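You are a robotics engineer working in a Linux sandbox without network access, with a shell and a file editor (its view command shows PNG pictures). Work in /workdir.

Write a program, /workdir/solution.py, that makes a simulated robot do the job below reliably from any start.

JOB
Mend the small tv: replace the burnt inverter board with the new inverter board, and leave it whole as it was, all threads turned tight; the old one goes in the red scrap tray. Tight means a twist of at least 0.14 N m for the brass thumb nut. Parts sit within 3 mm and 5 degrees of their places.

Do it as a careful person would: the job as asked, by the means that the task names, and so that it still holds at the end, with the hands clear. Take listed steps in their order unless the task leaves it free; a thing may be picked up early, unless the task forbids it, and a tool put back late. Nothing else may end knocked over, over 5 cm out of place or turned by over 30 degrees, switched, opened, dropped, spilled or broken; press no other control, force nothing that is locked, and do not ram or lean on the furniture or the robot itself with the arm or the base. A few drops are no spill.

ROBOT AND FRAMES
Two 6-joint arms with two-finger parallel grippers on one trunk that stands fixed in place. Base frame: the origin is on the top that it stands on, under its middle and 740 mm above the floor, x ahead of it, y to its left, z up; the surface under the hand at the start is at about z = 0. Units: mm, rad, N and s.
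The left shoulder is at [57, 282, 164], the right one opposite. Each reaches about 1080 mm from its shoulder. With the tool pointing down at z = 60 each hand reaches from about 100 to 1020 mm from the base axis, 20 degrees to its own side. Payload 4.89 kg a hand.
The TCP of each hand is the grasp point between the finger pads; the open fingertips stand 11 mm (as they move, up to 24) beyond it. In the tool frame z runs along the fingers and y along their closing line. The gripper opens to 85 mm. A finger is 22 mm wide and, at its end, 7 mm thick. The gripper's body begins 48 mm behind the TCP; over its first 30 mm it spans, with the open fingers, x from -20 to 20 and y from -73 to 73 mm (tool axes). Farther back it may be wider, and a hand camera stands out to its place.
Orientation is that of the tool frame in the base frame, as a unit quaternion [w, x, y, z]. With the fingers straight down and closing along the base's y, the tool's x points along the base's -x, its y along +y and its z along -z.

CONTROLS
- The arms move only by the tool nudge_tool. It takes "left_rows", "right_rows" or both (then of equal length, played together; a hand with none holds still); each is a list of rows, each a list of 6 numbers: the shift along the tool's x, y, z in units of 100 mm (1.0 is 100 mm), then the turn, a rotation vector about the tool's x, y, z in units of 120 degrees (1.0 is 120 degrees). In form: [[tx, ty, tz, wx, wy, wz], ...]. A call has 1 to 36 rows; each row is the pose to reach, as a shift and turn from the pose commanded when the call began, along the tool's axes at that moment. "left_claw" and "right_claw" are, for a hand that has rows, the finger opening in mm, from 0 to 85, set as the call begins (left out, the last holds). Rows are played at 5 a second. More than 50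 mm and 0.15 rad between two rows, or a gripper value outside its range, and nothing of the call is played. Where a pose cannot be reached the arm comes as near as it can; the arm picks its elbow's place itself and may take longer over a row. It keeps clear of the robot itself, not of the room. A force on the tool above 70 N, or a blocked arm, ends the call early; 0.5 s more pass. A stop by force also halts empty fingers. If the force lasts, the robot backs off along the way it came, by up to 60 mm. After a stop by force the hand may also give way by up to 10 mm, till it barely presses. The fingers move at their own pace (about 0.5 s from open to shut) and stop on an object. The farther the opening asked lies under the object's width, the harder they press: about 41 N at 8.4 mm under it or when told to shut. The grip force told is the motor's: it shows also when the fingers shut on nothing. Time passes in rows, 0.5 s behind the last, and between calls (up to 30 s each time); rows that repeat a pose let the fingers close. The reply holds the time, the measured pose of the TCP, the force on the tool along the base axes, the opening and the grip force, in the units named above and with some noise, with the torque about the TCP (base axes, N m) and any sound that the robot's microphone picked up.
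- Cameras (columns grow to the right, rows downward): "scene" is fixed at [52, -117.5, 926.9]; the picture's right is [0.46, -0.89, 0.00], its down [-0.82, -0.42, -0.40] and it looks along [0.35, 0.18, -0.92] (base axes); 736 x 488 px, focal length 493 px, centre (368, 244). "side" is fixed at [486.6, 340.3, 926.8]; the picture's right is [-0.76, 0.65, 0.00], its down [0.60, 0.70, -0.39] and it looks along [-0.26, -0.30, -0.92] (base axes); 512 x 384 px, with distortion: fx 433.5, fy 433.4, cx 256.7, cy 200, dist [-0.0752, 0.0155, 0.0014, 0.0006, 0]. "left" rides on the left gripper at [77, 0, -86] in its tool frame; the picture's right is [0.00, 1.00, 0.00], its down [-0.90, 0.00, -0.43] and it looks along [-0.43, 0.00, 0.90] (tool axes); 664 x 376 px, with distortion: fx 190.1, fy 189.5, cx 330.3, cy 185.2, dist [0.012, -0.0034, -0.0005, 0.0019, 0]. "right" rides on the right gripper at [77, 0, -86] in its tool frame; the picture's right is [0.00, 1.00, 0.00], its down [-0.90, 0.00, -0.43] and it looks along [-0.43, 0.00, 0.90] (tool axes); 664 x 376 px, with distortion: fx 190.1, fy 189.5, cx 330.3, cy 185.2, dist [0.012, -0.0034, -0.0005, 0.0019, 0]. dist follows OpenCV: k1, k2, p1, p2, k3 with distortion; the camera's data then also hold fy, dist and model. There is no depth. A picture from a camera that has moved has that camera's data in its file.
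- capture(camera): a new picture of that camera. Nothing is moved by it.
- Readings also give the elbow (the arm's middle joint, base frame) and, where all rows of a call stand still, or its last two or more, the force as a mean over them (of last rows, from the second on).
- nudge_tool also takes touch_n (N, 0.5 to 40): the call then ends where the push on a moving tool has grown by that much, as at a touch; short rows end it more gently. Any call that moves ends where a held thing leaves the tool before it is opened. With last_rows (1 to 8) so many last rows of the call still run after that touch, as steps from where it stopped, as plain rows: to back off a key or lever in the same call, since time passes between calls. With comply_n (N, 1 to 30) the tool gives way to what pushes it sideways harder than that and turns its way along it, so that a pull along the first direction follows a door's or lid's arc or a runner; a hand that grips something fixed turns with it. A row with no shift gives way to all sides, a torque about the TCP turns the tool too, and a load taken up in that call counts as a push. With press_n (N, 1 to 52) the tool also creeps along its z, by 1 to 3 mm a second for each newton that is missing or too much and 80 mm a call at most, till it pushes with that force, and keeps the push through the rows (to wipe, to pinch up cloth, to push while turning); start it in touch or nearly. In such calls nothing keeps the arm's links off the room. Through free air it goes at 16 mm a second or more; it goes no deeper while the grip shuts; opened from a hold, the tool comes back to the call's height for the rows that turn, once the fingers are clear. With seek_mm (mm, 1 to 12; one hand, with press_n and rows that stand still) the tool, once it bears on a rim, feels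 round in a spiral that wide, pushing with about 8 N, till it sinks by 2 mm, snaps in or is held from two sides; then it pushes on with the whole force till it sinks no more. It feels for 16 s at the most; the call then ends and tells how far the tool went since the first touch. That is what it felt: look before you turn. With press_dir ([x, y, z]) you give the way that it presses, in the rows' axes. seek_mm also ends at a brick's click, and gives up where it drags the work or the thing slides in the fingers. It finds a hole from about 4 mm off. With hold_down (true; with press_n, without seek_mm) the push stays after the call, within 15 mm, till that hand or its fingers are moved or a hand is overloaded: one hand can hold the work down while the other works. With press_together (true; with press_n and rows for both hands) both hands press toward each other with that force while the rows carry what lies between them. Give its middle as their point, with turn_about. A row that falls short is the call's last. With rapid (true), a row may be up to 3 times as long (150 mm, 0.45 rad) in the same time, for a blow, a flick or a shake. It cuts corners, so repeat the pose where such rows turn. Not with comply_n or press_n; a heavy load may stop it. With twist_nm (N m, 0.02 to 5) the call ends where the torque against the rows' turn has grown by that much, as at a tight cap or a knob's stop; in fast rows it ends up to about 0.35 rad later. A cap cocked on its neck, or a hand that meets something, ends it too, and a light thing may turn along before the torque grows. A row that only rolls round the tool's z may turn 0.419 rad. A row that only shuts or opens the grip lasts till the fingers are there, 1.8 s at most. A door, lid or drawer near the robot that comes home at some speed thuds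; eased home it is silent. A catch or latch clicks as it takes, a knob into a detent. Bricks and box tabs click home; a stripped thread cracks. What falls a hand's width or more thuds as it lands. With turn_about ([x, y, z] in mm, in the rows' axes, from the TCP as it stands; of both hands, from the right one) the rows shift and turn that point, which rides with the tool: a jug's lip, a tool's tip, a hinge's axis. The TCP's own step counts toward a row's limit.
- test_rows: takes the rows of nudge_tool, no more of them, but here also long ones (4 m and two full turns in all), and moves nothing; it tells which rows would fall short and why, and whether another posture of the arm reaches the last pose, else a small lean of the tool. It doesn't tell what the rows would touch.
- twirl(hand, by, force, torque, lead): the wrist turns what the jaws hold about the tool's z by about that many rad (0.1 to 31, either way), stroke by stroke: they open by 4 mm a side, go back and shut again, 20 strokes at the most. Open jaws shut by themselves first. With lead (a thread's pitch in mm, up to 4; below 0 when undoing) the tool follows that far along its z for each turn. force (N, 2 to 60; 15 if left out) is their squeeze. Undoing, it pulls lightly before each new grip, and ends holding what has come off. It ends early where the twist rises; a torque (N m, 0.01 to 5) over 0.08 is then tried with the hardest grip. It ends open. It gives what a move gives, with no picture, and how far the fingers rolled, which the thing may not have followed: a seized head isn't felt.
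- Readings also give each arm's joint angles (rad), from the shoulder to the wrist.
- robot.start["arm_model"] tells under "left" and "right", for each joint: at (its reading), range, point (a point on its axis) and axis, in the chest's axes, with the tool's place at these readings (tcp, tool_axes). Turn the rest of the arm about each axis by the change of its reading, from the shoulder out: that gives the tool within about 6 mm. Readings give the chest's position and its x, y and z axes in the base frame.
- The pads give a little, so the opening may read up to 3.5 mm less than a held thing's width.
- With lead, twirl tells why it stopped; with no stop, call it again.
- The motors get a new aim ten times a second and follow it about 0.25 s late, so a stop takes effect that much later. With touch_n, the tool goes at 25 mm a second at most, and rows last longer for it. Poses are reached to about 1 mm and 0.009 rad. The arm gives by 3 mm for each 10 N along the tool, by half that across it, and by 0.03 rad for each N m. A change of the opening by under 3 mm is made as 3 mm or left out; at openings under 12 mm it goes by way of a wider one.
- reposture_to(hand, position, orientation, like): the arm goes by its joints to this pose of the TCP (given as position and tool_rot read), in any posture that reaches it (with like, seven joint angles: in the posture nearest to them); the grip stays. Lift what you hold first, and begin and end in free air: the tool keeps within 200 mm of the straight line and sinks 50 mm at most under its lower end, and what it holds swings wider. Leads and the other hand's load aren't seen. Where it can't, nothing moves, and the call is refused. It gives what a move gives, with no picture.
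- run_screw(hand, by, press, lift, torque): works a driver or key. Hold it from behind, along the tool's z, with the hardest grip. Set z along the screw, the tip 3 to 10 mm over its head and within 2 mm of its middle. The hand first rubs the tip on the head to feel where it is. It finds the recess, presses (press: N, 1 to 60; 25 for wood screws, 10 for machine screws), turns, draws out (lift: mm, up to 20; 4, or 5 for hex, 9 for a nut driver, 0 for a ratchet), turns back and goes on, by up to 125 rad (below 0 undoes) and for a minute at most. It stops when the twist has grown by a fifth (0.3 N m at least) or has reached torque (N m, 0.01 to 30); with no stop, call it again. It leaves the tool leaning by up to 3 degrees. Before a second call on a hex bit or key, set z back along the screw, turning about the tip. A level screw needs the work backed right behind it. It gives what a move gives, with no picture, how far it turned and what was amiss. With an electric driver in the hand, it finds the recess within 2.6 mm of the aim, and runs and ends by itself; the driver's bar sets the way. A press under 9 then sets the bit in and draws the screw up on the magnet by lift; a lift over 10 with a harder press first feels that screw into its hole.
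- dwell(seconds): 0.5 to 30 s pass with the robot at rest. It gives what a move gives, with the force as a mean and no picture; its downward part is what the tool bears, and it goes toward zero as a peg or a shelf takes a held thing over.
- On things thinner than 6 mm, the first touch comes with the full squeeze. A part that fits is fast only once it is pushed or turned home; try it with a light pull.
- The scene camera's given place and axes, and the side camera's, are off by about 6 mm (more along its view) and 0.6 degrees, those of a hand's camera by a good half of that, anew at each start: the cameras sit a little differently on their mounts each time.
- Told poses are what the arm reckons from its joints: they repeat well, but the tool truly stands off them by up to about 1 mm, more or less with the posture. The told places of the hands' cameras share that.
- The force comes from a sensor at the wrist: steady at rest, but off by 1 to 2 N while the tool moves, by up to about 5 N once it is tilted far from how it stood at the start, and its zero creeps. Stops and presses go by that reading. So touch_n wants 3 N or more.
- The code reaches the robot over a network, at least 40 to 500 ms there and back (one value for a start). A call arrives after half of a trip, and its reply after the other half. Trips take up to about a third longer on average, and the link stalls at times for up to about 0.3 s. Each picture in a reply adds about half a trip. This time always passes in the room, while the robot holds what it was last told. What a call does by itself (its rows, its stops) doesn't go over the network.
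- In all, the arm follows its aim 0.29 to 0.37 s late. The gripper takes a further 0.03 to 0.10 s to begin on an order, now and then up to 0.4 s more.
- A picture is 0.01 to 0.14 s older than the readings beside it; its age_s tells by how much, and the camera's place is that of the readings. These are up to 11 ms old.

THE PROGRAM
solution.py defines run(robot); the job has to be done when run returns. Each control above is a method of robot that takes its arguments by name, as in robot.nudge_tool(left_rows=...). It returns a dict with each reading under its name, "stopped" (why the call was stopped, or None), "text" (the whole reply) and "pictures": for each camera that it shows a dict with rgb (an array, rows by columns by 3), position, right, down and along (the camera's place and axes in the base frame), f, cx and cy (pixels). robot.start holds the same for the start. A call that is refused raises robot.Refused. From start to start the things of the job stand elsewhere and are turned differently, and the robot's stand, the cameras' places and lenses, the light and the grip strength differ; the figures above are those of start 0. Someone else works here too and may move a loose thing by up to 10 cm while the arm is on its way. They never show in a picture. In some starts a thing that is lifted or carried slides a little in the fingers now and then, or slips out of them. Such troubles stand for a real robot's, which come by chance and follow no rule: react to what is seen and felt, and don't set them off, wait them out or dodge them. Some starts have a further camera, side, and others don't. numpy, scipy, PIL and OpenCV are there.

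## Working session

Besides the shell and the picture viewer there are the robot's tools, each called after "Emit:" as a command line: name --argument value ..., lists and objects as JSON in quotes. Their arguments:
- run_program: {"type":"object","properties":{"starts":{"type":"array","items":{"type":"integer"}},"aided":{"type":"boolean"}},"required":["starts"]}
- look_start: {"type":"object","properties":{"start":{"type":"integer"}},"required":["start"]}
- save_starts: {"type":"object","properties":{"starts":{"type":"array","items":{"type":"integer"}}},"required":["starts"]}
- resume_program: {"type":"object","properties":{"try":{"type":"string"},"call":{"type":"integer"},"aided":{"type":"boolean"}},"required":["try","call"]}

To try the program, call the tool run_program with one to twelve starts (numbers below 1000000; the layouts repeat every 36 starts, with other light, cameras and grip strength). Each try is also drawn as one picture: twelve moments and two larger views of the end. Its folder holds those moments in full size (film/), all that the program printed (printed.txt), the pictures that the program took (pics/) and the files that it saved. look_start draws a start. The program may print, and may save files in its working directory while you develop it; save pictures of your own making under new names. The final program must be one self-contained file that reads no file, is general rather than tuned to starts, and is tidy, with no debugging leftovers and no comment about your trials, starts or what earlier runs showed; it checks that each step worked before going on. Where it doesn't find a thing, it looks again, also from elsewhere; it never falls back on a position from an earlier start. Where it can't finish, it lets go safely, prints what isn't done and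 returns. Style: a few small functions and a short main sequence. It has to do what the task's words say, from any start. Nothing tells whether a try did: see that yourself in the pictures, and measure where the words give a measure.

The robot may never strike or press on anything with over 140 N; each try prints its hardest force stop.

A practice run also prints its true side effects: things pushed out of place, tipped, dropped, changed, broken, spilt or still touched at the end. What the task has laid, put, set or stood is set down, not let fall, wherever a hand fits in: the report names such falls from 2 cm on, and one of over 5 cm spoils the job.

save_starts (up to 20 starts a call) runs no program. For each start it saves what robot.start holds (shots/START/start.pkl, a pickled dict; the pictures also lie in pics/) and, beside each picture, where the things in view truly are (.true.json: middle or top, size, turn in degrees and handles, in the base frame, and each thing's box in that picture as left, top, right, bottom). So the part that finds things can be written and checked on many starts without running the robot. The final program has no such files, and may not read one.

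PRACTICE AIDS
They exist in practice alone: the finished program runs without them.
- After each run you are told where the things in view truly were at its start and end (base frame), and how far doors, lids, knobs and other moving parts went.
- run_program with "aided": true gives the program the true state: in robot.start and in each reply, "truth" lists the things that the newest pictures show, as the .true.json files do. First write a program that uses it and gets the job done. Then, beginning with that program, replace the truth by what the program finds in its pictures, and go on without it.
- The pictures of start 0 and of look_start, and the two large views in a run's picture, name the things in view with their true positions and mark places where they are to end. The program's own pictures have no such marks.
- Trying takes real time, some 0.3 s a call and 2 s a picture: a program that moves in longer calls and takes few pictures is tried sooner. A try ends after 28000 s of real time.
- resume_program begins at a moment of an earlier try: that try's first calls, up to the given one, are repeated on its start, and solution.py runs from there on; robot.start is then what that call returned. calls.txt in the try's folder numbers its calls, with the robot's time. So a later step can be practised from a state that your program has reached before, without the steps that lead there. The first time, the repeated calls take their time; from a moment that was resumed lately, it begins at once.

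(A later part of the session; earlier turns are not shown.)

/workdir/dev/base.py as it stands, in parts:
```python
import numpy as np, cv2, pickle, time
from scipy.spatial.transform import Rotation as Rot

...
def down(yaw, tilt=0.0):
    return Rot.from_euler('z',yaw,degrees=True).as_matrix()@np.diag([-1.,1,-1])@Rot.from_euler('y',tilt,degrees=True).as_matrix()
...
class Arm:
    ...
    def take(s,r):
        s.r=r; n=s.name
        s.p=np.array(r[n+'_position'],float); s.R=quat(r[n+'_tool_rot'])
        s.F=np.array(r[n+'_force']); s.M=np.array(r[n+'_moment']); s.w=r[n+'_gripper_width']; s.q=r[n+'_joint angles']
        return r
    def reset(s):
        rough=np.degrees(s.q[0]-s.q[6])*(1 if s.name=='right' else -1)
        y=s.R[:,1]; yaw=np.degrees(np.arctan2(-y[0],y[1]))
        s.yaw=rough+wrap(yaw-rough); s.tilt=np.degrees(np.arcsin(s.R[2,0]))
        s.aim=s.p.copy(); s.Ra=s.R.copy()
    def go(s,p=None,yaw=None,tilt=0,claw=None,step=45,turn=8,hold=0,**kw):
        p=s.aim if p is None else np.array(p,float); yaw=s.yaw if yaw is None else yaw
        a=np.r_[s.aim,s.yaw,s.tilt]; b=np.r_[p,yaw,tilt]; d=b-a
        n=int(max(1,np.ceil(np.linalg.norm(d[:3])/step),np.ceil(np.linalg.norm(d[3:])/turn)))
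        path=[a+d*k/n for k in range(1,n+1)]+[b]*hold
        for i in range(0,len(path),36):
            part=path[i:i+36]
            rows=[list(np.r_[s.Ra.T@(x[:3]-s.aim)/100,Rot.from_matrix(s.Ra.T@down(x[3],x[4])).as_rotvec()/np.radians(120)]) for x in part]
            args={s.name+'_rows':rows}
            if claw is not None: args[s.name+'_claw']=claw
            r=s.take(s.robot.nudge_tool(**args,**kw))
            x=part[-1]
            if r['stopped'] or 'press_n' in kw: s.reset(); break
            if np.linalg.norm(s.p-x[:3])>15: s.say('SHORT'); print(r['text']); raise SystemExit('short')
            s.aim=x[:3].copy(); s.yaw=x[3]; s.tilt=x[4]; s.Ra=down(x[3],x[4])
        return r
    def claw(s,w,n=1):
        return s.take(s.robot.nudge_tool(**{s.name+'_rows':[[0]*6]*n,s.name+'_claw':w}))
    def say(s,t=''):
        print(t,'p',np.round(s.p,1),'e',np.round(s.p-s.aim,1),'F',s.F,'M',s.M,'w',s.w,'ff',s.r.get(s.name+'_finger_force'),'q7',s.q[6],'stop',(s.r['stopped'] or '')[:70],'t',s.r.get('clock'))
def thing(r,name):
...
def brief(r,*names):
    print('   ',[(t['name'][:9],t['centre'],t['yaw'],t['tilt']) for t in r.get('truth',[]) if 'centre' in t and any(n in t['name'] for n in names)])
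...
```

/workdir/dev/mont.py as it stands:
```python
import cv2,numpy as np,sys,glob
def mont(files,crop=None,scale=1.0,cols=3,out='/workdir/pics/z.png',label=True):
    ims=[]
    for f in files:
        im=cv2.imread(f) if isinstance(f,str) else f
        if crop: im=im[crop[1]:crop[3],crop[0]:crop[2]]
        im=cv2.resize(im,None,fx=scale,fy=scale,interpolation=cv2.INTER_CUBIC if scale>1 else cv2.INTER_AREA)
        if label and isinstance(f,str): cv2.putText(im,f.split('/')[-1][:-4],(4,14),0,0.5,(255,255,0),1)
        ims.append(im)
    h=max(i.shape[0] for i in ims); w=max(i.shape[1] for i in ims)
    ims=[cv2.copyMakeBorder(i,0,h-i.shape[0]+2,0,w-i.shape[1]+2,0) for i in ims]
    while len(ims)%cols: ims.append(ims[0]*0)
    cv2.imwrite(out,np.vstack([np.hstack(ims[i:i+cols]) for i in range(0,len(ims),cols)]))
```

Emit:
resume_program --try "004_start0" --call 25 --aided true

```text
start 0: the program ran to its end; ended at 310 s after 53 calls; force stops 0; side effects: iv nut1 is still touched; picture: runs/005_start0/film.png
truly, at the start (base frame, mm): small television middle [320.0, -55.0, 32.0], turned -98.0 degrees; new inverter board middle [108.0, 137.0, 7.0], turned 31.0 degrees; insulating frame middle [270.0, -47.0, 46.0], turned -98.0 degrees; steel cover middle [270.0, -47.0, 59.0], turned -98.0 degrees; brass thumb nut middle [278.0, 4.0, 61.0], turned -98.0 degrees; brass thumb nut middle [263.0, -99.0, 61.0], turned -98.0 degrees; red scrap tray top [386.0, 283.0, 4.0], turned 88.0 degrees; leaflet middle [608.0, 73.0, 133.0], turned -97.0 degrees; red scrap tray middle [386.0, 283.0, 13.0], turned 88.0 degrees
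truly, at the end (base frame, mm): small television middle [320.0, -55.0, 32.0], turned -98.0 degrees; new inverter board middle [108.0, 137.0, 7.0], turned 31.0 degrees; insulating frame middle [270.0, -48.0, 46.0], turned -98.0 degrees; steel cover middle [270.0, -48.0, 59.0], turned -98.0 degrees; brass thumb nut middle [301.0, -330.0, 7.0], turned 82.0 degrees; brass thumb nut middle [330.0, -341.0, 110.0], turned 104.0 degrees; burnt inverter board middle [270.0, -48.0, 44.0], turned -98.0 degrees; red scrap tray top [386.0, 283.0, 4.0], turned 88.0 degrees; leaflet middle [608.0, 73.0, 133.0], turned -97.0 degrees; red scrap tray middle [386.0, 283.0, 13.0], turned 88.0 degrees
 [263.  -98.8  85.2] e [0.7 0.4 0.4] F [ 0.7 -0.2  0.5] M [ 0.12  0.12 -0.03] w 22.0 ff 41.2 q7 -3.061 stop  t 267.5
pull p [263.  -98.8  85.3] e [ 0.7  0.4 -3.5] F [  3.5   1.6 -11. ] M [0.18 0.08 0.01] w 22.0 ff 41.0 q7 -3.06 stop  t 268.4
regrip p [262.6 -98.6  84.9] e [0.3 0.6 0.1] F [-2.1  0.7  1.1] M [0.05 0.08 0.  ] w 22.8 ff 41.0 q7 2.525 stop  t 275.0
stroke p [263.  -99.   85.6] e [0.7 0.2 0. ] F [ 0.5  0.2 -0.4] M [-0.02  0.05 -0.04] w 22.8 ff 40.7 q7 -3.06 stop  t 278.5
pull p [263.  -99.   85.7] e [ 0.7  0.2 -3.9] F [  2.9   2.1 -11.7] M [ 0.06 -0.02 -0.01] w 22.8 ff 40.7 q7 -3.061 stop  t 279.4
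regrip p [262.8 -99.   85.9] e [0.5 0.2 0.3] F [-1.4  1.8  0.6] M [-0.06  0.15  0.01] w 22.8 ff 40.1 q7 2.527 stop  t 285.9
stroke p [263.  -99.1  86.5] e [0.7 0.1 0.2] F [-3.  -0.9  1.4] M [-0.01  0.09 -0.01] w 22.8 ff 41.2 q7 -3.06 stop  t 289.4
pull p [262.9 -99.1  86.5] e [ 0.6  0.1 -3.8] F [  2.    1.6 -11.9] M [0.01 0.09 0.  ] w 22.8 ff 40.8 q7 -3.061 stop  t 290.3
regrip p [262.8 -98.9  86.3] e [0.5 0.3 0. ] F [-2.1  0.4  0. ] M [0.11 0.07 0.01] w 22.4 ff 40.6 q7 2.525 stop  t 297.7
stroke p [263.4 -99.   87.1] e [1.1 0.2 0.1] F [ 0.6 -0.7  0.1] M [0.09 0.07 0.  ] w 22.4 ff 41.1 q7 -3.056 stop  t 301.2
pull p [263.2 -99.3  91.2] e [ 0.9 -0.1  0.2] F [ 0.7  0.5 -0.3] M [-0.08  0.08  0.  ] w 22.4 ff 40.7 q7 -3.054 stop  t 302.1
real 118 {'nudge_tool': (48, 116.1), 'capture': (2, 1.5)}
    [('brass thu', [301.0, -330.0, 7.0], 82.0, 0), ('brass thu', [263.0, -99.0, 110.0], -29.0, 0)]
SHORT p [ 329.5 -340.4  130.2] e [ 6.720e+01 -2.412e+02  2.000e-01] F [0.9 0.3 0.6] M [-0.06  0.13  0.  ] w 22.4 ff 41.2 q7 0.066 stop  t 309.6
clock: 309.6
left_position: [607.8, 272.3, 257.5]
left_tool_rot: [0.001, 0.0, 1.0, -0.001]
left_force: [-0.3, -0.5, -0.3]
left_moment: [0.1, -0.05, 0.01]
left_gripper_width: 85.0
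left_finger_force: 0.0
left_joint angles: [0.024, 0.161, 0.0, 1.627, 1.787, 1.569, 0.023]
left_elbow: [128.2, 411.1, 584.0]
right_position: [329.5, -340.4, 130.2]
right_tool_rot: [0.0, 0.137, 0.991, -0.001]
right_force: [0.9, 0.3, 0.6]
right_moment: [-0.06, 0.13, 0.0]
right_gripper_width: 22.4
right_finger_force: 41.2
right_joint angles: [-0.208, -0.517, 0.0, 2.512, 1.997, 1.573, 0.066]
right_elbow: [-144.1, -370.0, 534.0]
right joints allow a turn about the tool's z of: [2.967, -2.967]
chest position: [-0.0, -0.3, 163.9]
chest axes: [[1.0, 0.0, 0.0], [0.0, 1.0, 0.0], [0.0, 0.0, 1.0]]
EXIT short
real 125 {'nudge_tool': (50, 122.9), 'capture': (3, 2.4)}
```

```bash
cd /workdir; d=$(ls -d runs/* | tail -1); cat $d/printed.txt
```

```text
begin p [277.5   3.6 134.4] e [0. 0. 0.] F [ 0.  -0.6 -1.1] M [ 0.07  0.   -0.02] w 22.0 ff 40.7 q7 -2.7 stop  t 210.0
200.84573641752746 0.053113022712675165
 p [277.4   3.5 135.2] e [ 0.4 -0.5  0.2] F [ 1.1  0.2 -0.7] M [-0.05  0.15 -0.01] w 22.0 ff 40.7 q7 0.948 stop  t 216.1
real 6 {'nudge_tool': (1, 5.5)}
set p [ 300.7 -329.5   29. ] e [0. 0. 0.] F [ 0.5 -0.3  0.9] M [0.03 0.01 0.01] w 22.0 ff 40.5 q7 -0.054 stop stopped in row 5 (right hand): the force on the tool changed by as muc t 221.3
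    [('brass thu', [301.0, -330.0, 7.0], 82.0, 0), ('brass thu', [262.0, -99.0, 61.0], -98.0, 0)]
 p [264.1 -99.2 120.4] e [ 1.8 -0.   0.4] F [ 0.7 -0.3  0. ] M [0.04 0.08 0.01] w 34.3 ff 0.0 q7 2.396 stop  t 227.5
 p [263.6 -99.7  82.4] e [ 1.3 -0.5  0.4] F [ 0.4 -0.6  0.1] M [0.07 0.05 0.  ] w 34.3 ff 0.0 q7 2.393 stop  t 229.0
grip p [262.  -99.2  82.7] e [-0.3  0.   0.7] F [-5.1 -0.3  1. ] M [ 0.04 -0.01  0.04] w 22.4 ff 40.9 q7 2.393 stop  t 230.1
    [('brass thu', [301.0, -330.0, 7.0], 82.0, 0), ('brass thu', [262.0, -99.0, 61.0], -98.0, 0)]
real 19 {'nudge_tool': (10, 17.4), 'capture': (2, 1.5)}
stroke p [262.  -99.1  83.2] e [-0.3  0.1  0.5] F [-1.8 -1.4  1.6] M [-0.08  0.23 -0.02] w 22.4 ff 41.1 q7 -3.06 stop  t 233.7
pull p [261.9 -99.1  83.2] e [-0.4  0.1 -3.5] F [ -1.7  -0.7 -11.2] M [-0.02  0.19  0.03] w 22.4 ff 41.0 q7 -3.061 stop  t 234.6
regrip p [262.5 -98.4  82.8] e [0.2 0.8 0.1] F [-2.2  1.1  0.4] M [ 0.03  0.14 -0.01] w 22.8 ff 40.6 q7 2.527 stop  t 242.0
stroke p [263.  -98.9  83.7] e [0.7 0.3 0.3] F [-1.2  2.1 -0.3] M [-0.06 -0.05 -0.03] w 22.8 ff 40.9 q7 -3.058 stop  t 245.5
pull p [263.  -98.9  83.7] e [ 0.7  0.3 -3.7] F [  2.2   3.1 -11.9] M [ 0.02 -0.03  0.  ] w 22.8 ff 40.1 q7 -3.056 stop  t 246.4
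regrip p [262.5 -98.8  83.8] e [0.2 0.4 0.4] F [-1.5  0.3  0.8] M [0.14 0.2  0.  ] w 22.8 ff 40.4 q7 2.527 stop  t 253.1
stroke p [263.  -99.   84.3] e [0.7 0.2 0.2] F [-3.5 -0.4  1.7] M [-0.05  0.08 -0.03] w 22.8 ff 41.0 q7 -3.058 stop  t 256.6
pull p [263.  -99.   84.3] e [ 0.7  0.2 -3.8] F [ -1.9  -0.2 -10.8] M [-0.06  0.09  0.01] w 22.8 ff 40.9 q7 -3.06 stop  t 257.4
regrip p [262.7 -98.2  84.6] e [0.4 1.  0.5] F [-2.9  0.4  0.8] M [0.12 0.06 0.  ] w 22.0 ff 40.5 q7 2.529 stop  t 264.0
stroke p [263.  -98.8  85.2] e [0.7 0.4 0.4] F [ 0.7 -0.2  0.5] M [ 0.12  0.12 -0.03] w 22.0 ff 41.2 q7 -3.061 stop  t 267.5
pull p [263.  -98.8  85.3] e [ 0.7  0.4 -3.5] F [  3.5   1.6 -11. ] M [0.18 0.08 0.01] w 22.0 ff 41.0 q7 -3.06 stop  t 268.4
regrip p [262.6 -98.6  84.9] e [0.3 0.6 0.1] F [-2.1  0.7  1.1] M [0.05 0.08 0.  ] w 22.8 ff 41.0 q7 2.525 stop  t 275.0
stroke p [263.  -99.   85.6] e [0.7 0.2 0. ] F [ 0.5  0.2 -0.4] M [-0.02  0.05 -0.04] w 22.8 ff 40.7 q7 -3.06 stop  t 278.5
pull p [263.  -99.   85.7] e [ 0.7  0.2 -3.9] F [  2.9   2.1 -11.7] M [ 0.06 -0.02 -0.01] w 22.8 ff 40.7 q7 -3.061 stop  t 279.4
regrip p [262.8 -99.   85.9] e [0.5 0.2 0.3] F [-1.4  1.8  0.6] M [-0.06  0.15  0.01] w 22.8 ff 40.1 q7 2.527 stop  t 285.9
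stroke p [263.  -99.1  86.5] e [0.7 0.1 0.2] F [-3.  -0.9  1.4] M [-0.01  0.09 -0.01] w 22.8 ff 41.2 q7 -3.06 stop  t 289.4
pull p [262.9 -99.1  86.5] e [ 0.6  0.1 -3.8] F [  2.    1.6 -11.9] M [0.01 0.09 0.  ] w 22.8 ff 40.8 q7 -3.061 stop  t 290.3
regrip p [262.8 -98.9  86.3] e [0.5 0.3 0. ] F [-2.1  0.4  0. ] M [0.11 0.07 0.01] w 22.4 ff 40.6 q7 2.525 stop  t 297.7
stroke p [263.4 -99.   87.1] e [1.1 0.2 0.1] F [ 0.6 -0.7  0.1] M [0.09 0.07 0.  ] w 22.4 ff 41.1 q7 -3.056 stop  t 301.2
pull p [263.2 -99.3  91.2] e [ 0.9 -0.1  0.2] F [ 0.7  0.5 -0.3] M [-0.08  0.08  0.  ] w 22.4 ff 40.7 q7 -3.054 stop  t 302.1
real 118 {'nudge_tool': (48, 116.1), 'capture': (2, 1.5)}
    [('brass thu', [301.0, -330.0, 7.0], 82.0, 0), ('brass thu', [263.0, -99.0, 110.0], -29.0, 0)]
SHORT p [ 329.5 -340.4  130.2] e [ 6.720e+01 -2.412e+02  2.000e-01] F [0.9 0.3 0.6] M [-0.06  0.13  0.  ] w 22.4 ff 41.2 q7 0.066 stop  t 309.6
clock: 309.6
left_position: [607.8, 272.3, 257.5]
left_tool_rot: [0.001, 0.0, 1.0, -0.001]
left_force: [-0.3, -0.5, -0.3]
left_moment: [0.1, -0.05, 0.01]
left_gripper_width: 85.0
left_finger_force: 0.0
left_joint angles: [0.024, 0.161, 0.0, 1.627, 1.787, 1.569, 0.023]
left_elbow: [128.2, 411.1, 584.0]
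right_position: [329.5, -340.4, 130.2]
right_tool_rot: [0.0, 0.137, 0.991, -0.001]
right_force: [0.9, 0.3, 0.6]
right_moment: [-0.06, 0.13, 0.0]
right_gripper_width: 22.4
right_finger_force: 41.2
right_joint angles: [-0.208, -0.517, 0.0, 2.512, 1.997, 1.573, 0.066]
right_elbow: [-144.1, -370.0, 534.0]
right joints allow a turn about the tool's z of: [2.967, -2.967]
chest position: [-0.0, -0.3, 163.9]
chest axes: [[1.0, 0.0, 0.0], [0.0, 1.0, 0.0], [0.0, 0.0, 1.0]]
EXIT short
real 125 {'nudge_tool': (50, 122.9), 'capture': (3, 2.4)}
```

```bash
cd /workdir; tail -2 runs/005_start0/calls.txt; python3 - <<'E'
s=open('dev/base.py').read()
s=s.replace("""s.aim=x[:3].copy(); s.yaw=x[3]; s.tilt=x[4]; s.Ra=down(x[3],x[4])
""","""s.aim=x[:3].copy(); s.yaw=x[3]; s.tilt=x[4]; s.Ra=down(x[3],x[4])
            if Rot.from_matrix(s.Ra.T@s.R).magnitude()>0.03: print('TURN SHORT'); s.reset()
""")
s=s.replace("""    def claw(s""","""    def settle(s,tol=0.25,n=4,loud=False):
        for k in range(n):
            d=s.R.T@(s.aim-s.p); w=Rot.from_matrix(s.R.T@s.Ra).as_rotvec()
            if loud: print('   settle',np.round(s.p-s.aim,2),np.round(w,4))
            if np.linalg.norm(d)<tol and np.linalg.norm(w)<0.004: break
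            s.take(s.robot.nudge_tool(**{s.name+'_rows':[list(np.r_[d/100,w/np.radians(120)])]}))
    def claw(s""")
s=s.replace("""'e',np.round(s.p-s.aim,1),'F',s.F,'M',s.M,'w',s.w,'ff',s.r.get(s.name+'_finger_force'),'q7',s.q[6],'stop',(s.r['stopped'] or '')[:70],'t',s.r.get('clock'))""","""'F',s.F,'Mz',s.M[2],'w',s.w,(s.r['stopped'] or '')[:50],'t',s.r.get('clock'))""")
s=s.replace("import numpy as np, cv2, pickle, time","import numpy as np, cv2, pickle, time\nnp.set_printoptions(suppress=True)")
open('dev/base.py','w').write(s)
E
cat > dev/e4.py <<'E'
def main(robot):
    A=Arm(robot,'right')
    cap=lambda: robot.capture(camera='right')
    yaw=-8
    def park(xy,z):
        A.go([xy[0],xy[1],130],yaw); A.go([xy[0],xy[1],z+8])
        r=A.go([xy[0],xy[1],z-8],step=2,touch_n=4); A.say('set')
    park((360,-330),27); A.claw(40); A.go([360,-330,60]); brief(cap(),'nut')
    A.go([360,-330,130])
    c=[269.8,-47.6]
    A.go([*c,100],yaw+90,claw=70); A.settle(0.1,6,True); cap()
    A.go([*c,100],yaw); A.settle(0.1,6,True); cap()
    A.go([*c,77],step=10); A.settle(0.1,6,True); A.say('at cover'); A.claw(40); A.say('grip'); cap()
    A.go([*c,110],step=5); A.say('lift'); brief(cap(),'cover','frame')
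    park((460,-420),24); cap(); A.claw(70); A.go([460,-420,60]); brief(cap(),'cover'); A.go([460,-420,130])
    A.go([*c,100],yaw+90,claw=70); cap()
    A.go([*c,100],yaw); A.settle(); cap()
    A.go([*c,63],step=10); A.say('at frame'); A.claw(40); A.say('grip'); cap()
    A.go([*c,110],step=5); A.say('lift'); brief(cap(),'burnt','frame')
    park((360,-470),24); cap(); A.claw(70); A.go([360,-470,60]); brief(cap(),'frame'); A.go([360,-470,130])
    A.go([*c,100],yaw+90,claw=70); cap()
    A.go([*c,95],yaw); cap()
    A.go([*c,100],yaw,-35); cap()
    A.go([*c,100],yaw); cap()
E
cat dev/base.py dev/e4.py > solution.py
```

```text
77 303.0 s capture
78 309.6 s nudge_tool
```

Emit:
resume_program --try "005_start0" --call 78 --aided true

```text
start 0: the program ran to its end; ended at 387 s after 71 calls; force stops 0; side effects: none; picture: runs/006_start0/film.png
truly, at the start (base frame, mm): small television middle [320.0, -55.0, 32.0], turned -98.0 degrees; new inverter board middle [108.0, 137.0, 7.0], turned 31.0 degrees; insulating frame middle [270.0, -47.0, 46.0], turned -98.0 degrees; steel cover middle [270.0, -47.0, 59.0], turned -98.0 degrees; brass thumb nut middle [278.0, 4.0, 61.0], turned -98.0 degrees; brass thumb nut middle [263.0, -99.0, 61.0], turned -98.0 degrees; red scrap tray top [386.0, 283.0, 4.0], turned 88.0 degrees; leaflet middle [608.0, 73.0, 133.0], turned -97.0 degrees; red scrap tray middle [386.0, 283.0, 13.0], turned 88.0 degrees
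truly, at the end (base frame, mm): small television middle [320.0, -55.0, 32.0], turned -98.0 degrees; new inverter board middle [108.0, 137.0, 7.0], turned 31.0 degrees; insulating frame middle [270.0, -48.0, 46.0], turned -98.0 degrees; steel cover middle [270.0, -48.0, 59.0], turned -98.0 degrees; brass thumb nut middle [301.0, -330.0, 7.0], turned 82.0 degrees; brass thumb nut middle [361.0, -330.0, 7.0], turned 111.0 degrees; burnt inverter board middle [270.0, -48.0, 44.0], turned -98.0 degrees; red scrap tray top [386.0, 283.0, 4.0], turned 88.0 degrees; leaflet middle [608.0, 73.0, 133.0], turned -97.0 degrees; red scrap tray middle [386.0, 283.0, 13.0], turned 88.0 degrees
set p [ 360.3 -330.    27. ] F [ 0.2 -0.4  0.3] Mz 0.01 w 22.4 stopped in row 6 (right hand): the force on the to t 313.6
    [('brass thu', [301.0, -330.0, 7.0], 82.0, 0), ('brass thu', [361.0, -330.0, 7.0], 111.0, 0)]
   settle [0.2 0.1 0.7] [0.003  0.0026 0.0024]
   settle [ 0.3 -0.2  0.5] [-0.0002 -0.0028 -0.0089]
   settle [ 0.2 -0.2 -0.3] [ 0.0013 -0.0015  0.0024]
   settle [-0.1  0.4  0.5] [ 0.0013 -0.0015 -0.0005]
   settle [ 0.3 -0.3 -0.5] [-0.0007  0.01    0.0024]
   settle [0.  0.5 0.4] [-0.0002 -0.0028 -0.0005]
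   settle [-0.4 -0.9 -0.6] [-0.0041 -0.0017  0.0016]
   settle [0.  0.3 0. ] [0.0024 0.0058 0.0036]
   settle [0.2 0.5 0.1] [-0.004   0.0003 -0.0046]
   settle [ 0.2 -0.3 -0.1] [ 0.0036 -0.0063  0.0036]
   settle [ 0.  -0.3 -0.2] [ 0.0024  0.0058 -0.0046]
   settle [-0.3  0.8  1.1] [-0.004   0.0003  0.0036]
   settle [ 0.1 -0.3 -0.5] [ 0.0036 -0.0063 -0.0046]
   settle [ 0.2 -0.3 -0.5] [0.0024 0.0058 0.0036]
   settle [-0.4  0.7  0.6] [-0.0041 -0.0017  0.0036]
   settle [ 0.2 -0.4  0.6] [-0.0041 -0.0017 -0.0046]
   settle [ 0.  -0.3 -0.5] [0.0081 0.0014 0.0036]
   settle [-0.2  0.7 -0.6] [-0.0041 -0.0017 -0.0046]
at cover p [270.1 -48.   77.5] F [ 0.5 -0.9 -0.2] Mz 0.0 w 70.3  t 340.6
grip p [270.1 -48.   77.5] F [ 0.2 -0.4  0. ] Mz -0.01 w 40.2  t 341.7
lift p [269.7 -48.2 110.3] F [-0.2  0.3  0.4] Mz -0.02 w 40.2  t 343.9
    [('insulatin', [270.0, -48.0, 46.0], -98.0, 0), ('steel cov', [270.0, -48.0, 59.0], -98.0, 0)]
set p [ 460.5 -420.    22.5] F [ 1.4 -0.3  1.2] Mz 0.01 w 40.2 stopped in row 7 (right hand): the force on the to t 349.9
    [('steel cov', [270.0, -48.0, 59.0], -98.0, 0)]
at frame p [270.3 -46.7  69.9] F [-1.1 -0.8 20.3] Mz 0.01 w 72.4  t 364.6
grip p [272.3 -45.7  76.2] F [-3.7 -2.  35.2] Mz -0.01 w 42.7  t 365.9
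lift p [270.5 -47.1  88. ] F [0.8 0.5 0.1] Mz -0.02 w 39.9 stopped in row 6 (right hand): the held thing left t 367.6
    [('insulatin', [270.0, -48.0, 46.0], -98.0, 0), ('burnt inv', [270.0, -48.0, 44.0], -98.0, 0)]
set p [ 360.2 -470.1   22.2] F [ 1.3 -0.4  0.8] Mz 0.0 w 39.9 stopped in row 7 (right hand): the force on the to t 373.7
    [('insulatin', [270.0, -48.0, 46.0], -98.0, 0)]
real 62 {'nudge_tool': (54, 49.8), 'capture': (17, 12.0)}
```

```bash
cd /workdir; d=$(ls -d runs/* | tail -1); tail -1 $d/calls.txt; head -c 1500 $d/printed.txt; python3 -c "
import sys; sys.path.insert(0,'dev')
from mont import *
f=sorted(glob.glob('$d/pics/*right.png')); print(f[0],len(f))
mont(f[-16:],(190,70,470,290),1.75,4)"
```

```text
149 387.0 s capture
set p [ 360.3 -330.    27. ] F [ 0.2 -0.4  0.3] Mz 0.01 w 22.4 stopped in row 6 (right hand): the force on the to t 313.6
    [('brass thu', [301.0, -330.0, 7.0], 82.0, 0), ('brass thu', [361.0, -330.0, 7.0], 111.0, 0)]
   settle [0.2 0.1 0.7] [0.003  0.0026 0.0024]
   settle [ 0.3 -0.2  0.5] [-0.0002 -0.0028 -0.0089]
   settle [ 0.2 -0.2 -0.3] [ 0.0013 -0.0015  0.0024]
   settle [-0.1  0.4  0.5] [ 0.0013 -0.0015 -0.0005]
   settle [ 0.3 -0.3 -0.5] [-0.0007  0.01    0.0024]
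   settle [0.  0.5 0.4] [-0.0002 -0.0028 -0.0005]
   settle [-0.4 -0.9 -0.6] [-0.0041 -0.0017  0.0016]
   settle [0.  0.3 0. ] [0.0024 0.0058 0.0036]
   settle [0.2 0.5 0.1] [-0.004   0.0003 -0.0046]
   settle [ 0.2 -0.3 -0.1] [ 0.0036 -0.0063  0.0036]
   settle [ 0.  -0.3 -0.2] [ 0.0024  0.0058 -0.0046]
   settle [-0.3  0.8  1.1] [-0.004   0.0003  0.0036]
   settle [ 0.1 -0.3 -0.5] [ 0.0036 -0.0063 -0.0046]
   settle [ 0.2 -0.3 -0.5] [0.0024 0.0058 0.0036]
   settle [-0.4  0.7  0.6] [-0.0041 -0.0017  0.0036]
   settle [ 0.2 -0.4  0.6] [-0.0041 -0.0017 -0.0046]
   settle [ 0.  -0.3 -0.5] [0.0081 0.0014 0.0036]
   settle [-0.2  0.7 -0.6] [-0.0041 -0.0017 -0.0046]
at cover p [270.1 -48.   77.5] F [ 0.5 -0.9 -0.2] Mz 0.0 w 70.3  t 340.6
grip p [270.1 -48.   77.5] F [ 0.2 -0.4  0. ] Mz -0.01 w 40.2  t 341.7
lift p [269.7 -48.2 110.3] F [-0.2  0.3  0.4] Mz -0.02 w 40.2  t 343.9
    [('insulatin', [270.0, -48.0, 46.0], -98.0, 0), ('steel cov', [270.0, -48.0, 59.0], -98.0, 0)]
set p [ 460.5 -420.    22.5] F [ 1.4runs/006_start0/pics/102_right.png 17
```

View /workdir/pics/z.png

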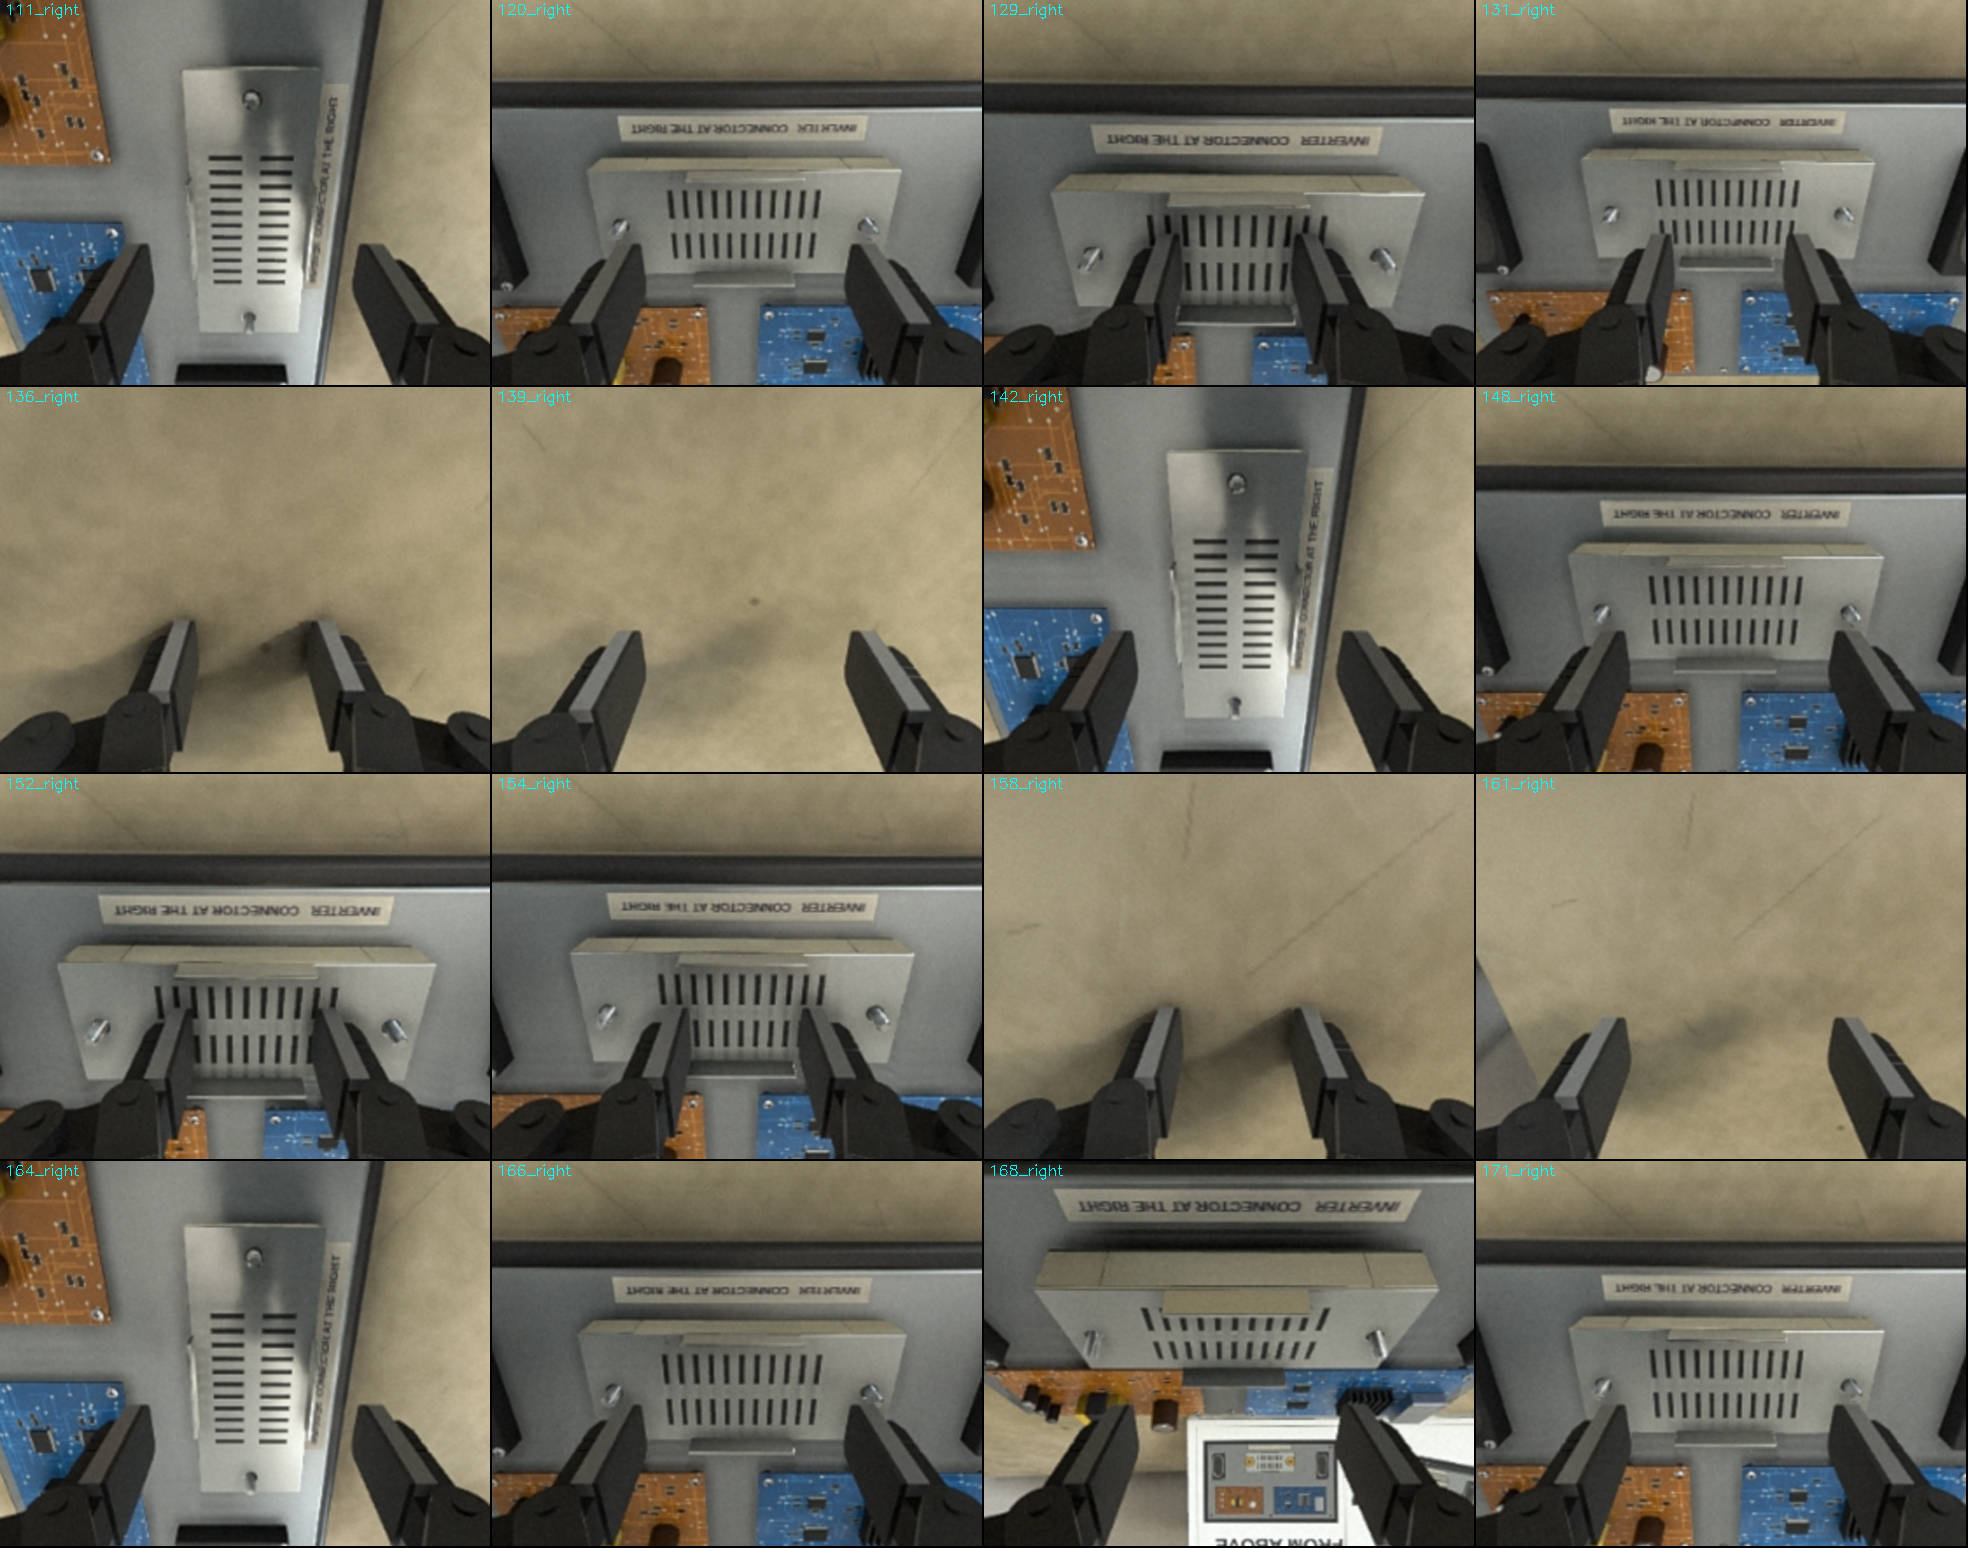

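```bash
cd /workdir; cat > dev/e5.py <<'E'
def main(robot):
    A=Arm(robot,'right')
    cap=lambda: robot.capture(camera='right')
    yaw=82
    def park(xy,z):
        A.go([xy[0],xy[1],130],yaw); A.go([xy[0],xy[1],z+8])
        r=A.go([xy[0],xy[1],z-8],step=2,touch_n=4); A.say('set')
    c=[269.8,-47.6]
    A.go([*c,110],yaw,claw=70)
    for k in range(3):
        A.go([*c,110]); print(np.round(A.p-A.aim,1),end=' '); A.go([*c,100],step=5); print(np.round(A.p-A.aim,1),A.q)
    for k in range(3):
        A.claw(70); print('still',np.round(A.p-A.aim,1))
    for k in range(6):
        A.go(A.aim+[0.2,0,0]); print('x+',np.round(A.p-A.aim,1))
    for k in range(6):
        A.go(A.aim+[0,0,-0.5]); print('z-',np.round(A.p-A.aim,1))
    A.go([*c,77.5],step=10); A.say('at cover'); A.claw(40); A.say('grip'); cap()
    A.go([*c,110],step=5); A.say('lift'); brief(cap(),'cover','frame')
    park((460,-400),24); cap(); A.claw(70); A.go([460,-400,60]); brief(cap(),'cover'); A.go([460,-400,130])
    A.go([*c,100],yaw,claw=70); cap()
    A.go([*c,63],step=10); A.say('at frame'); A.claw(40); A.say('grip'); cap()
    A.go([*c,110],step=5); A.say('lift'); brief(cap(),'burnt','frame')
    park((360,-480),24); cap(); A.claw(70); A.go([360,-480,60]); brief(cap(),'frame'); A.go([360,-480,130])
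    A.go([*c,95],yaw,claw=70); cap()
    A.go([*c,95],yaw-90); cap()
    A.go([*c,95],yaw-90,-35); cap()
    A.go([*c,100],yaw); cap()
E
cat dev/base.py dev/e5.py > solution.py
```

```text
(no output)
```

Emit:
resume_program --try "006_start0" --call 148 --aided true

```text
start 0: the program ran to its end; ended at 451 s after 58 calls; force stops 0; side effects: none; picture: runs/007_start0/film.png
truly, at the start (base frame, mm): small television middle [320.0, -55.0, 32.0], turned -98.0 degrees; new inverter board middle [108.0, 137.0, 7.0], turned 31.0 degrees; insulating frame middle [270.0, -47.0, 46.0], turned -98.0 degrees; steel cover middle [270.0, -47.0, 59.0], turned -98.0 degrees; brass thumb nut middle [278.0, 4.0, 61.0], turned -98.0 degrees; brass thumb nut middle [263.0, -99.0, 61.0], turned -98.0 degrees; red scrap tray top [386.0, 283.0, 4.0], turned 88.0 degrees; leaflet middle [608.0, 73.0, 133.0], turned -97.0 degrees; red scrap tray middle [386.0, 283.0, 13.0], turned 88.0 degrees
truly, at the end (base frame, mm): small television middle [320.0, -55.0, 32.0], turned -98.0 degrees; new inverter board middle [108.0, 137.0, 7.0], turned 31.0 degrees; insulating frame middle [361.0, -480.0, 8.0], turned -98.0 degrees; steel cover middle [459.0, -401.0, 6.0], turned -98.0 degrees; brass thumb nut middle [301.0, -330.0, 7.0], turned 82.0 degrees; brass thumb nut middle [361.0, -330.0, 7.0], turned 111.0 degrees; burnt inverter board middle [270.0, -48.0, 44.0], turned -98.0 degrees; red scrap tray top [386.0, 283.0, 4.0], turned 88.0 degrees; leaflet middle [608.0, 73.0, 133.0], turned -97.0 degrees; red scrap tray middle [386.0, 283.0, 13.0], turned 88.0 degrees
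[0.5 0.1 0.2] [ 0.3 -0.2 -0.2] [0.738, 0.003, 0.0, 2.248, 2.251, 1.571, -0.686]
[0.2 0.1 0.5] [ 0.1 -0.2 -0.1] [0.738, 0.003, 0.0, 2.248, 2.251, 1.571, -0.686]
[ 0.2 -0.3  0.3] [-0.1 -0.1  0. ] [0.738, 0.003, 0.0, 2.25, 2.251, 1.571, -0.686]
still [-0.1 -0.1  0.2]
still [-0.1 -0.1  0.2]
still [-0.1 -0.1  0.2]
x+ [-0.3 -0.1  0.2]
x+ [-0.5 -0.1  0.2]
x+ [-0.7 -0.1  0.2]
x+ [0.2 0.4 0.3]
x+ [-0.1  0.4  0.3]
x+ [-0.3  0.4  0.3]
z- [ 0.2 -0.6 -0.5]
z- [ 0.3 -0.5  0. ]
z- [ 0.1 -0.8 -0.3]
z- [ 0.1 -0.7  0.1]
z- [ 0.1 -0.7  0.6]
z- [ 0.2 -0.8  0. ]
at cover p [269.8 -47.6  77.7] F [1.  0.2 0.4] Mz 0.02 w 70.0  t 410.5
grip p [269.8 -47.6  77.7] F [ 1.2 -0.1  1. ] Mz 0.0 w 50.0  t 411.8
lift p [269.8 -47.8 110.4] F [ 0.2 -0.1 -0.8] Mz -0.01 w 50.0  t 413.9
    [('insulatin', [270.0, -48.0, 46.0], -98.0, 0), ('steel cov', [270.0, -48.0, 91.0], -98.0, 0)]
set p [ 459.2 -401.2   24.1] F [ 0.6 -0.4  0.1] Mz 0.0 w 50.0 stopped in row 6 (right hand): the force on the to t 419.7
    [('steel cov', [459.0, -401.0, 6.0], -98.0, 0)]
at frame p [267.9 -47.8  61.7] F [-0.2 -0.2  0.4] Mz 0.01 w 70.0  t 427.0
grip p [269.2 -47.9  62. ] F [2.9 0.3 0.9] Mz 0.04 w 50.0  t 428.1
lift p [268.2 -47.5 108.8] F [ 0.2 -0.3  0.4] Mz -0.01 w 50.0  t 430.9
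    [('insulatin', [268.0, -48.0, 93.0], -98.0, 0), ('burnt inv', [270.0, -48.0, 44.0], -98.0, 0)]
set p [ 361.1 -480.    24.1] F [1.  0.4 0.2] Mz 0.0 w 50.0 stopped in row 6 (right hand): the force on the to t 436.7
    [('insulatin', [361.0, -480.0, 8.0], -98.0, 0)]
real 56 {'nudge_tool': (45, 47.2), 'capture': (13, 8.7)}
```

```bash
cd /workdir; d=$(ls -d runs/* | tail -1); tail -2 $d/calls.txt; head -c 700 $d/printed.txt; python3 -c "
import sys; sys.path.insert(0,'dev')
from mont import *
f=sorted(glob.glob('$d/pics/*right.png')); print(f[0],len(f))
mont(f[-12:],(210,60,450,290),2.0,4)"
```

```text
205 451.0 s nudge_tool
206 451.1 s capture
[0.5 0.1 0.2] [ 0.3 -0.2 -0.2] [0.738, 0.003, 0.0, 2.248, 2.251, 1.571, -0.686]
[0.2 0.1 0.5] [ 0.1 -0.2 -0.1] [0.738, 0.003, 0.0, 2.248, 2.251, 1.571, -0.686]
[ 0.2 -0.3  0.3] [-0.1 -0.1  0. ] [0.738, 0.003, 0.0, 2.25, 2.251, 1.571, -0.686]
still [-0.1 -0.1  0.2]
still [-0.1 -0.1  0.2]
still [-0.1 -0.1  0.2]
x+ [-0.3 -0.1  0.2]
x+ [-0.5 -0.1  0.2]
x+ [-0.7 -0.1  0.2]
x+ [0.2 0.4 0.3]
x+ [-0.1  0.4  0.3]
x+ [-0.3  0.4  0.3]
z- [ 0.2 -0.6 -0.5]
z- [ 0.3 -0.5  0. ]
z- [ 0.1 -0.8 -0.3]
z- [ 0.1 -0.7  0.1]
z- [ 0.1 -0.7  0.6]
z- [ 0.2 -0.8  0. ]
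at cover p [269.8 -47.6  77.7] F [1.  0.2 0.4] Mz 0.02 w 70.0  t 410.5
grip p [269.8 -47.6  77.7] F [ 1.2 -0.1  1. ] Mz 0.0 w 50.0  t 411.8
lift p [269.runs/007_start0/pics/197_right.png 13
```

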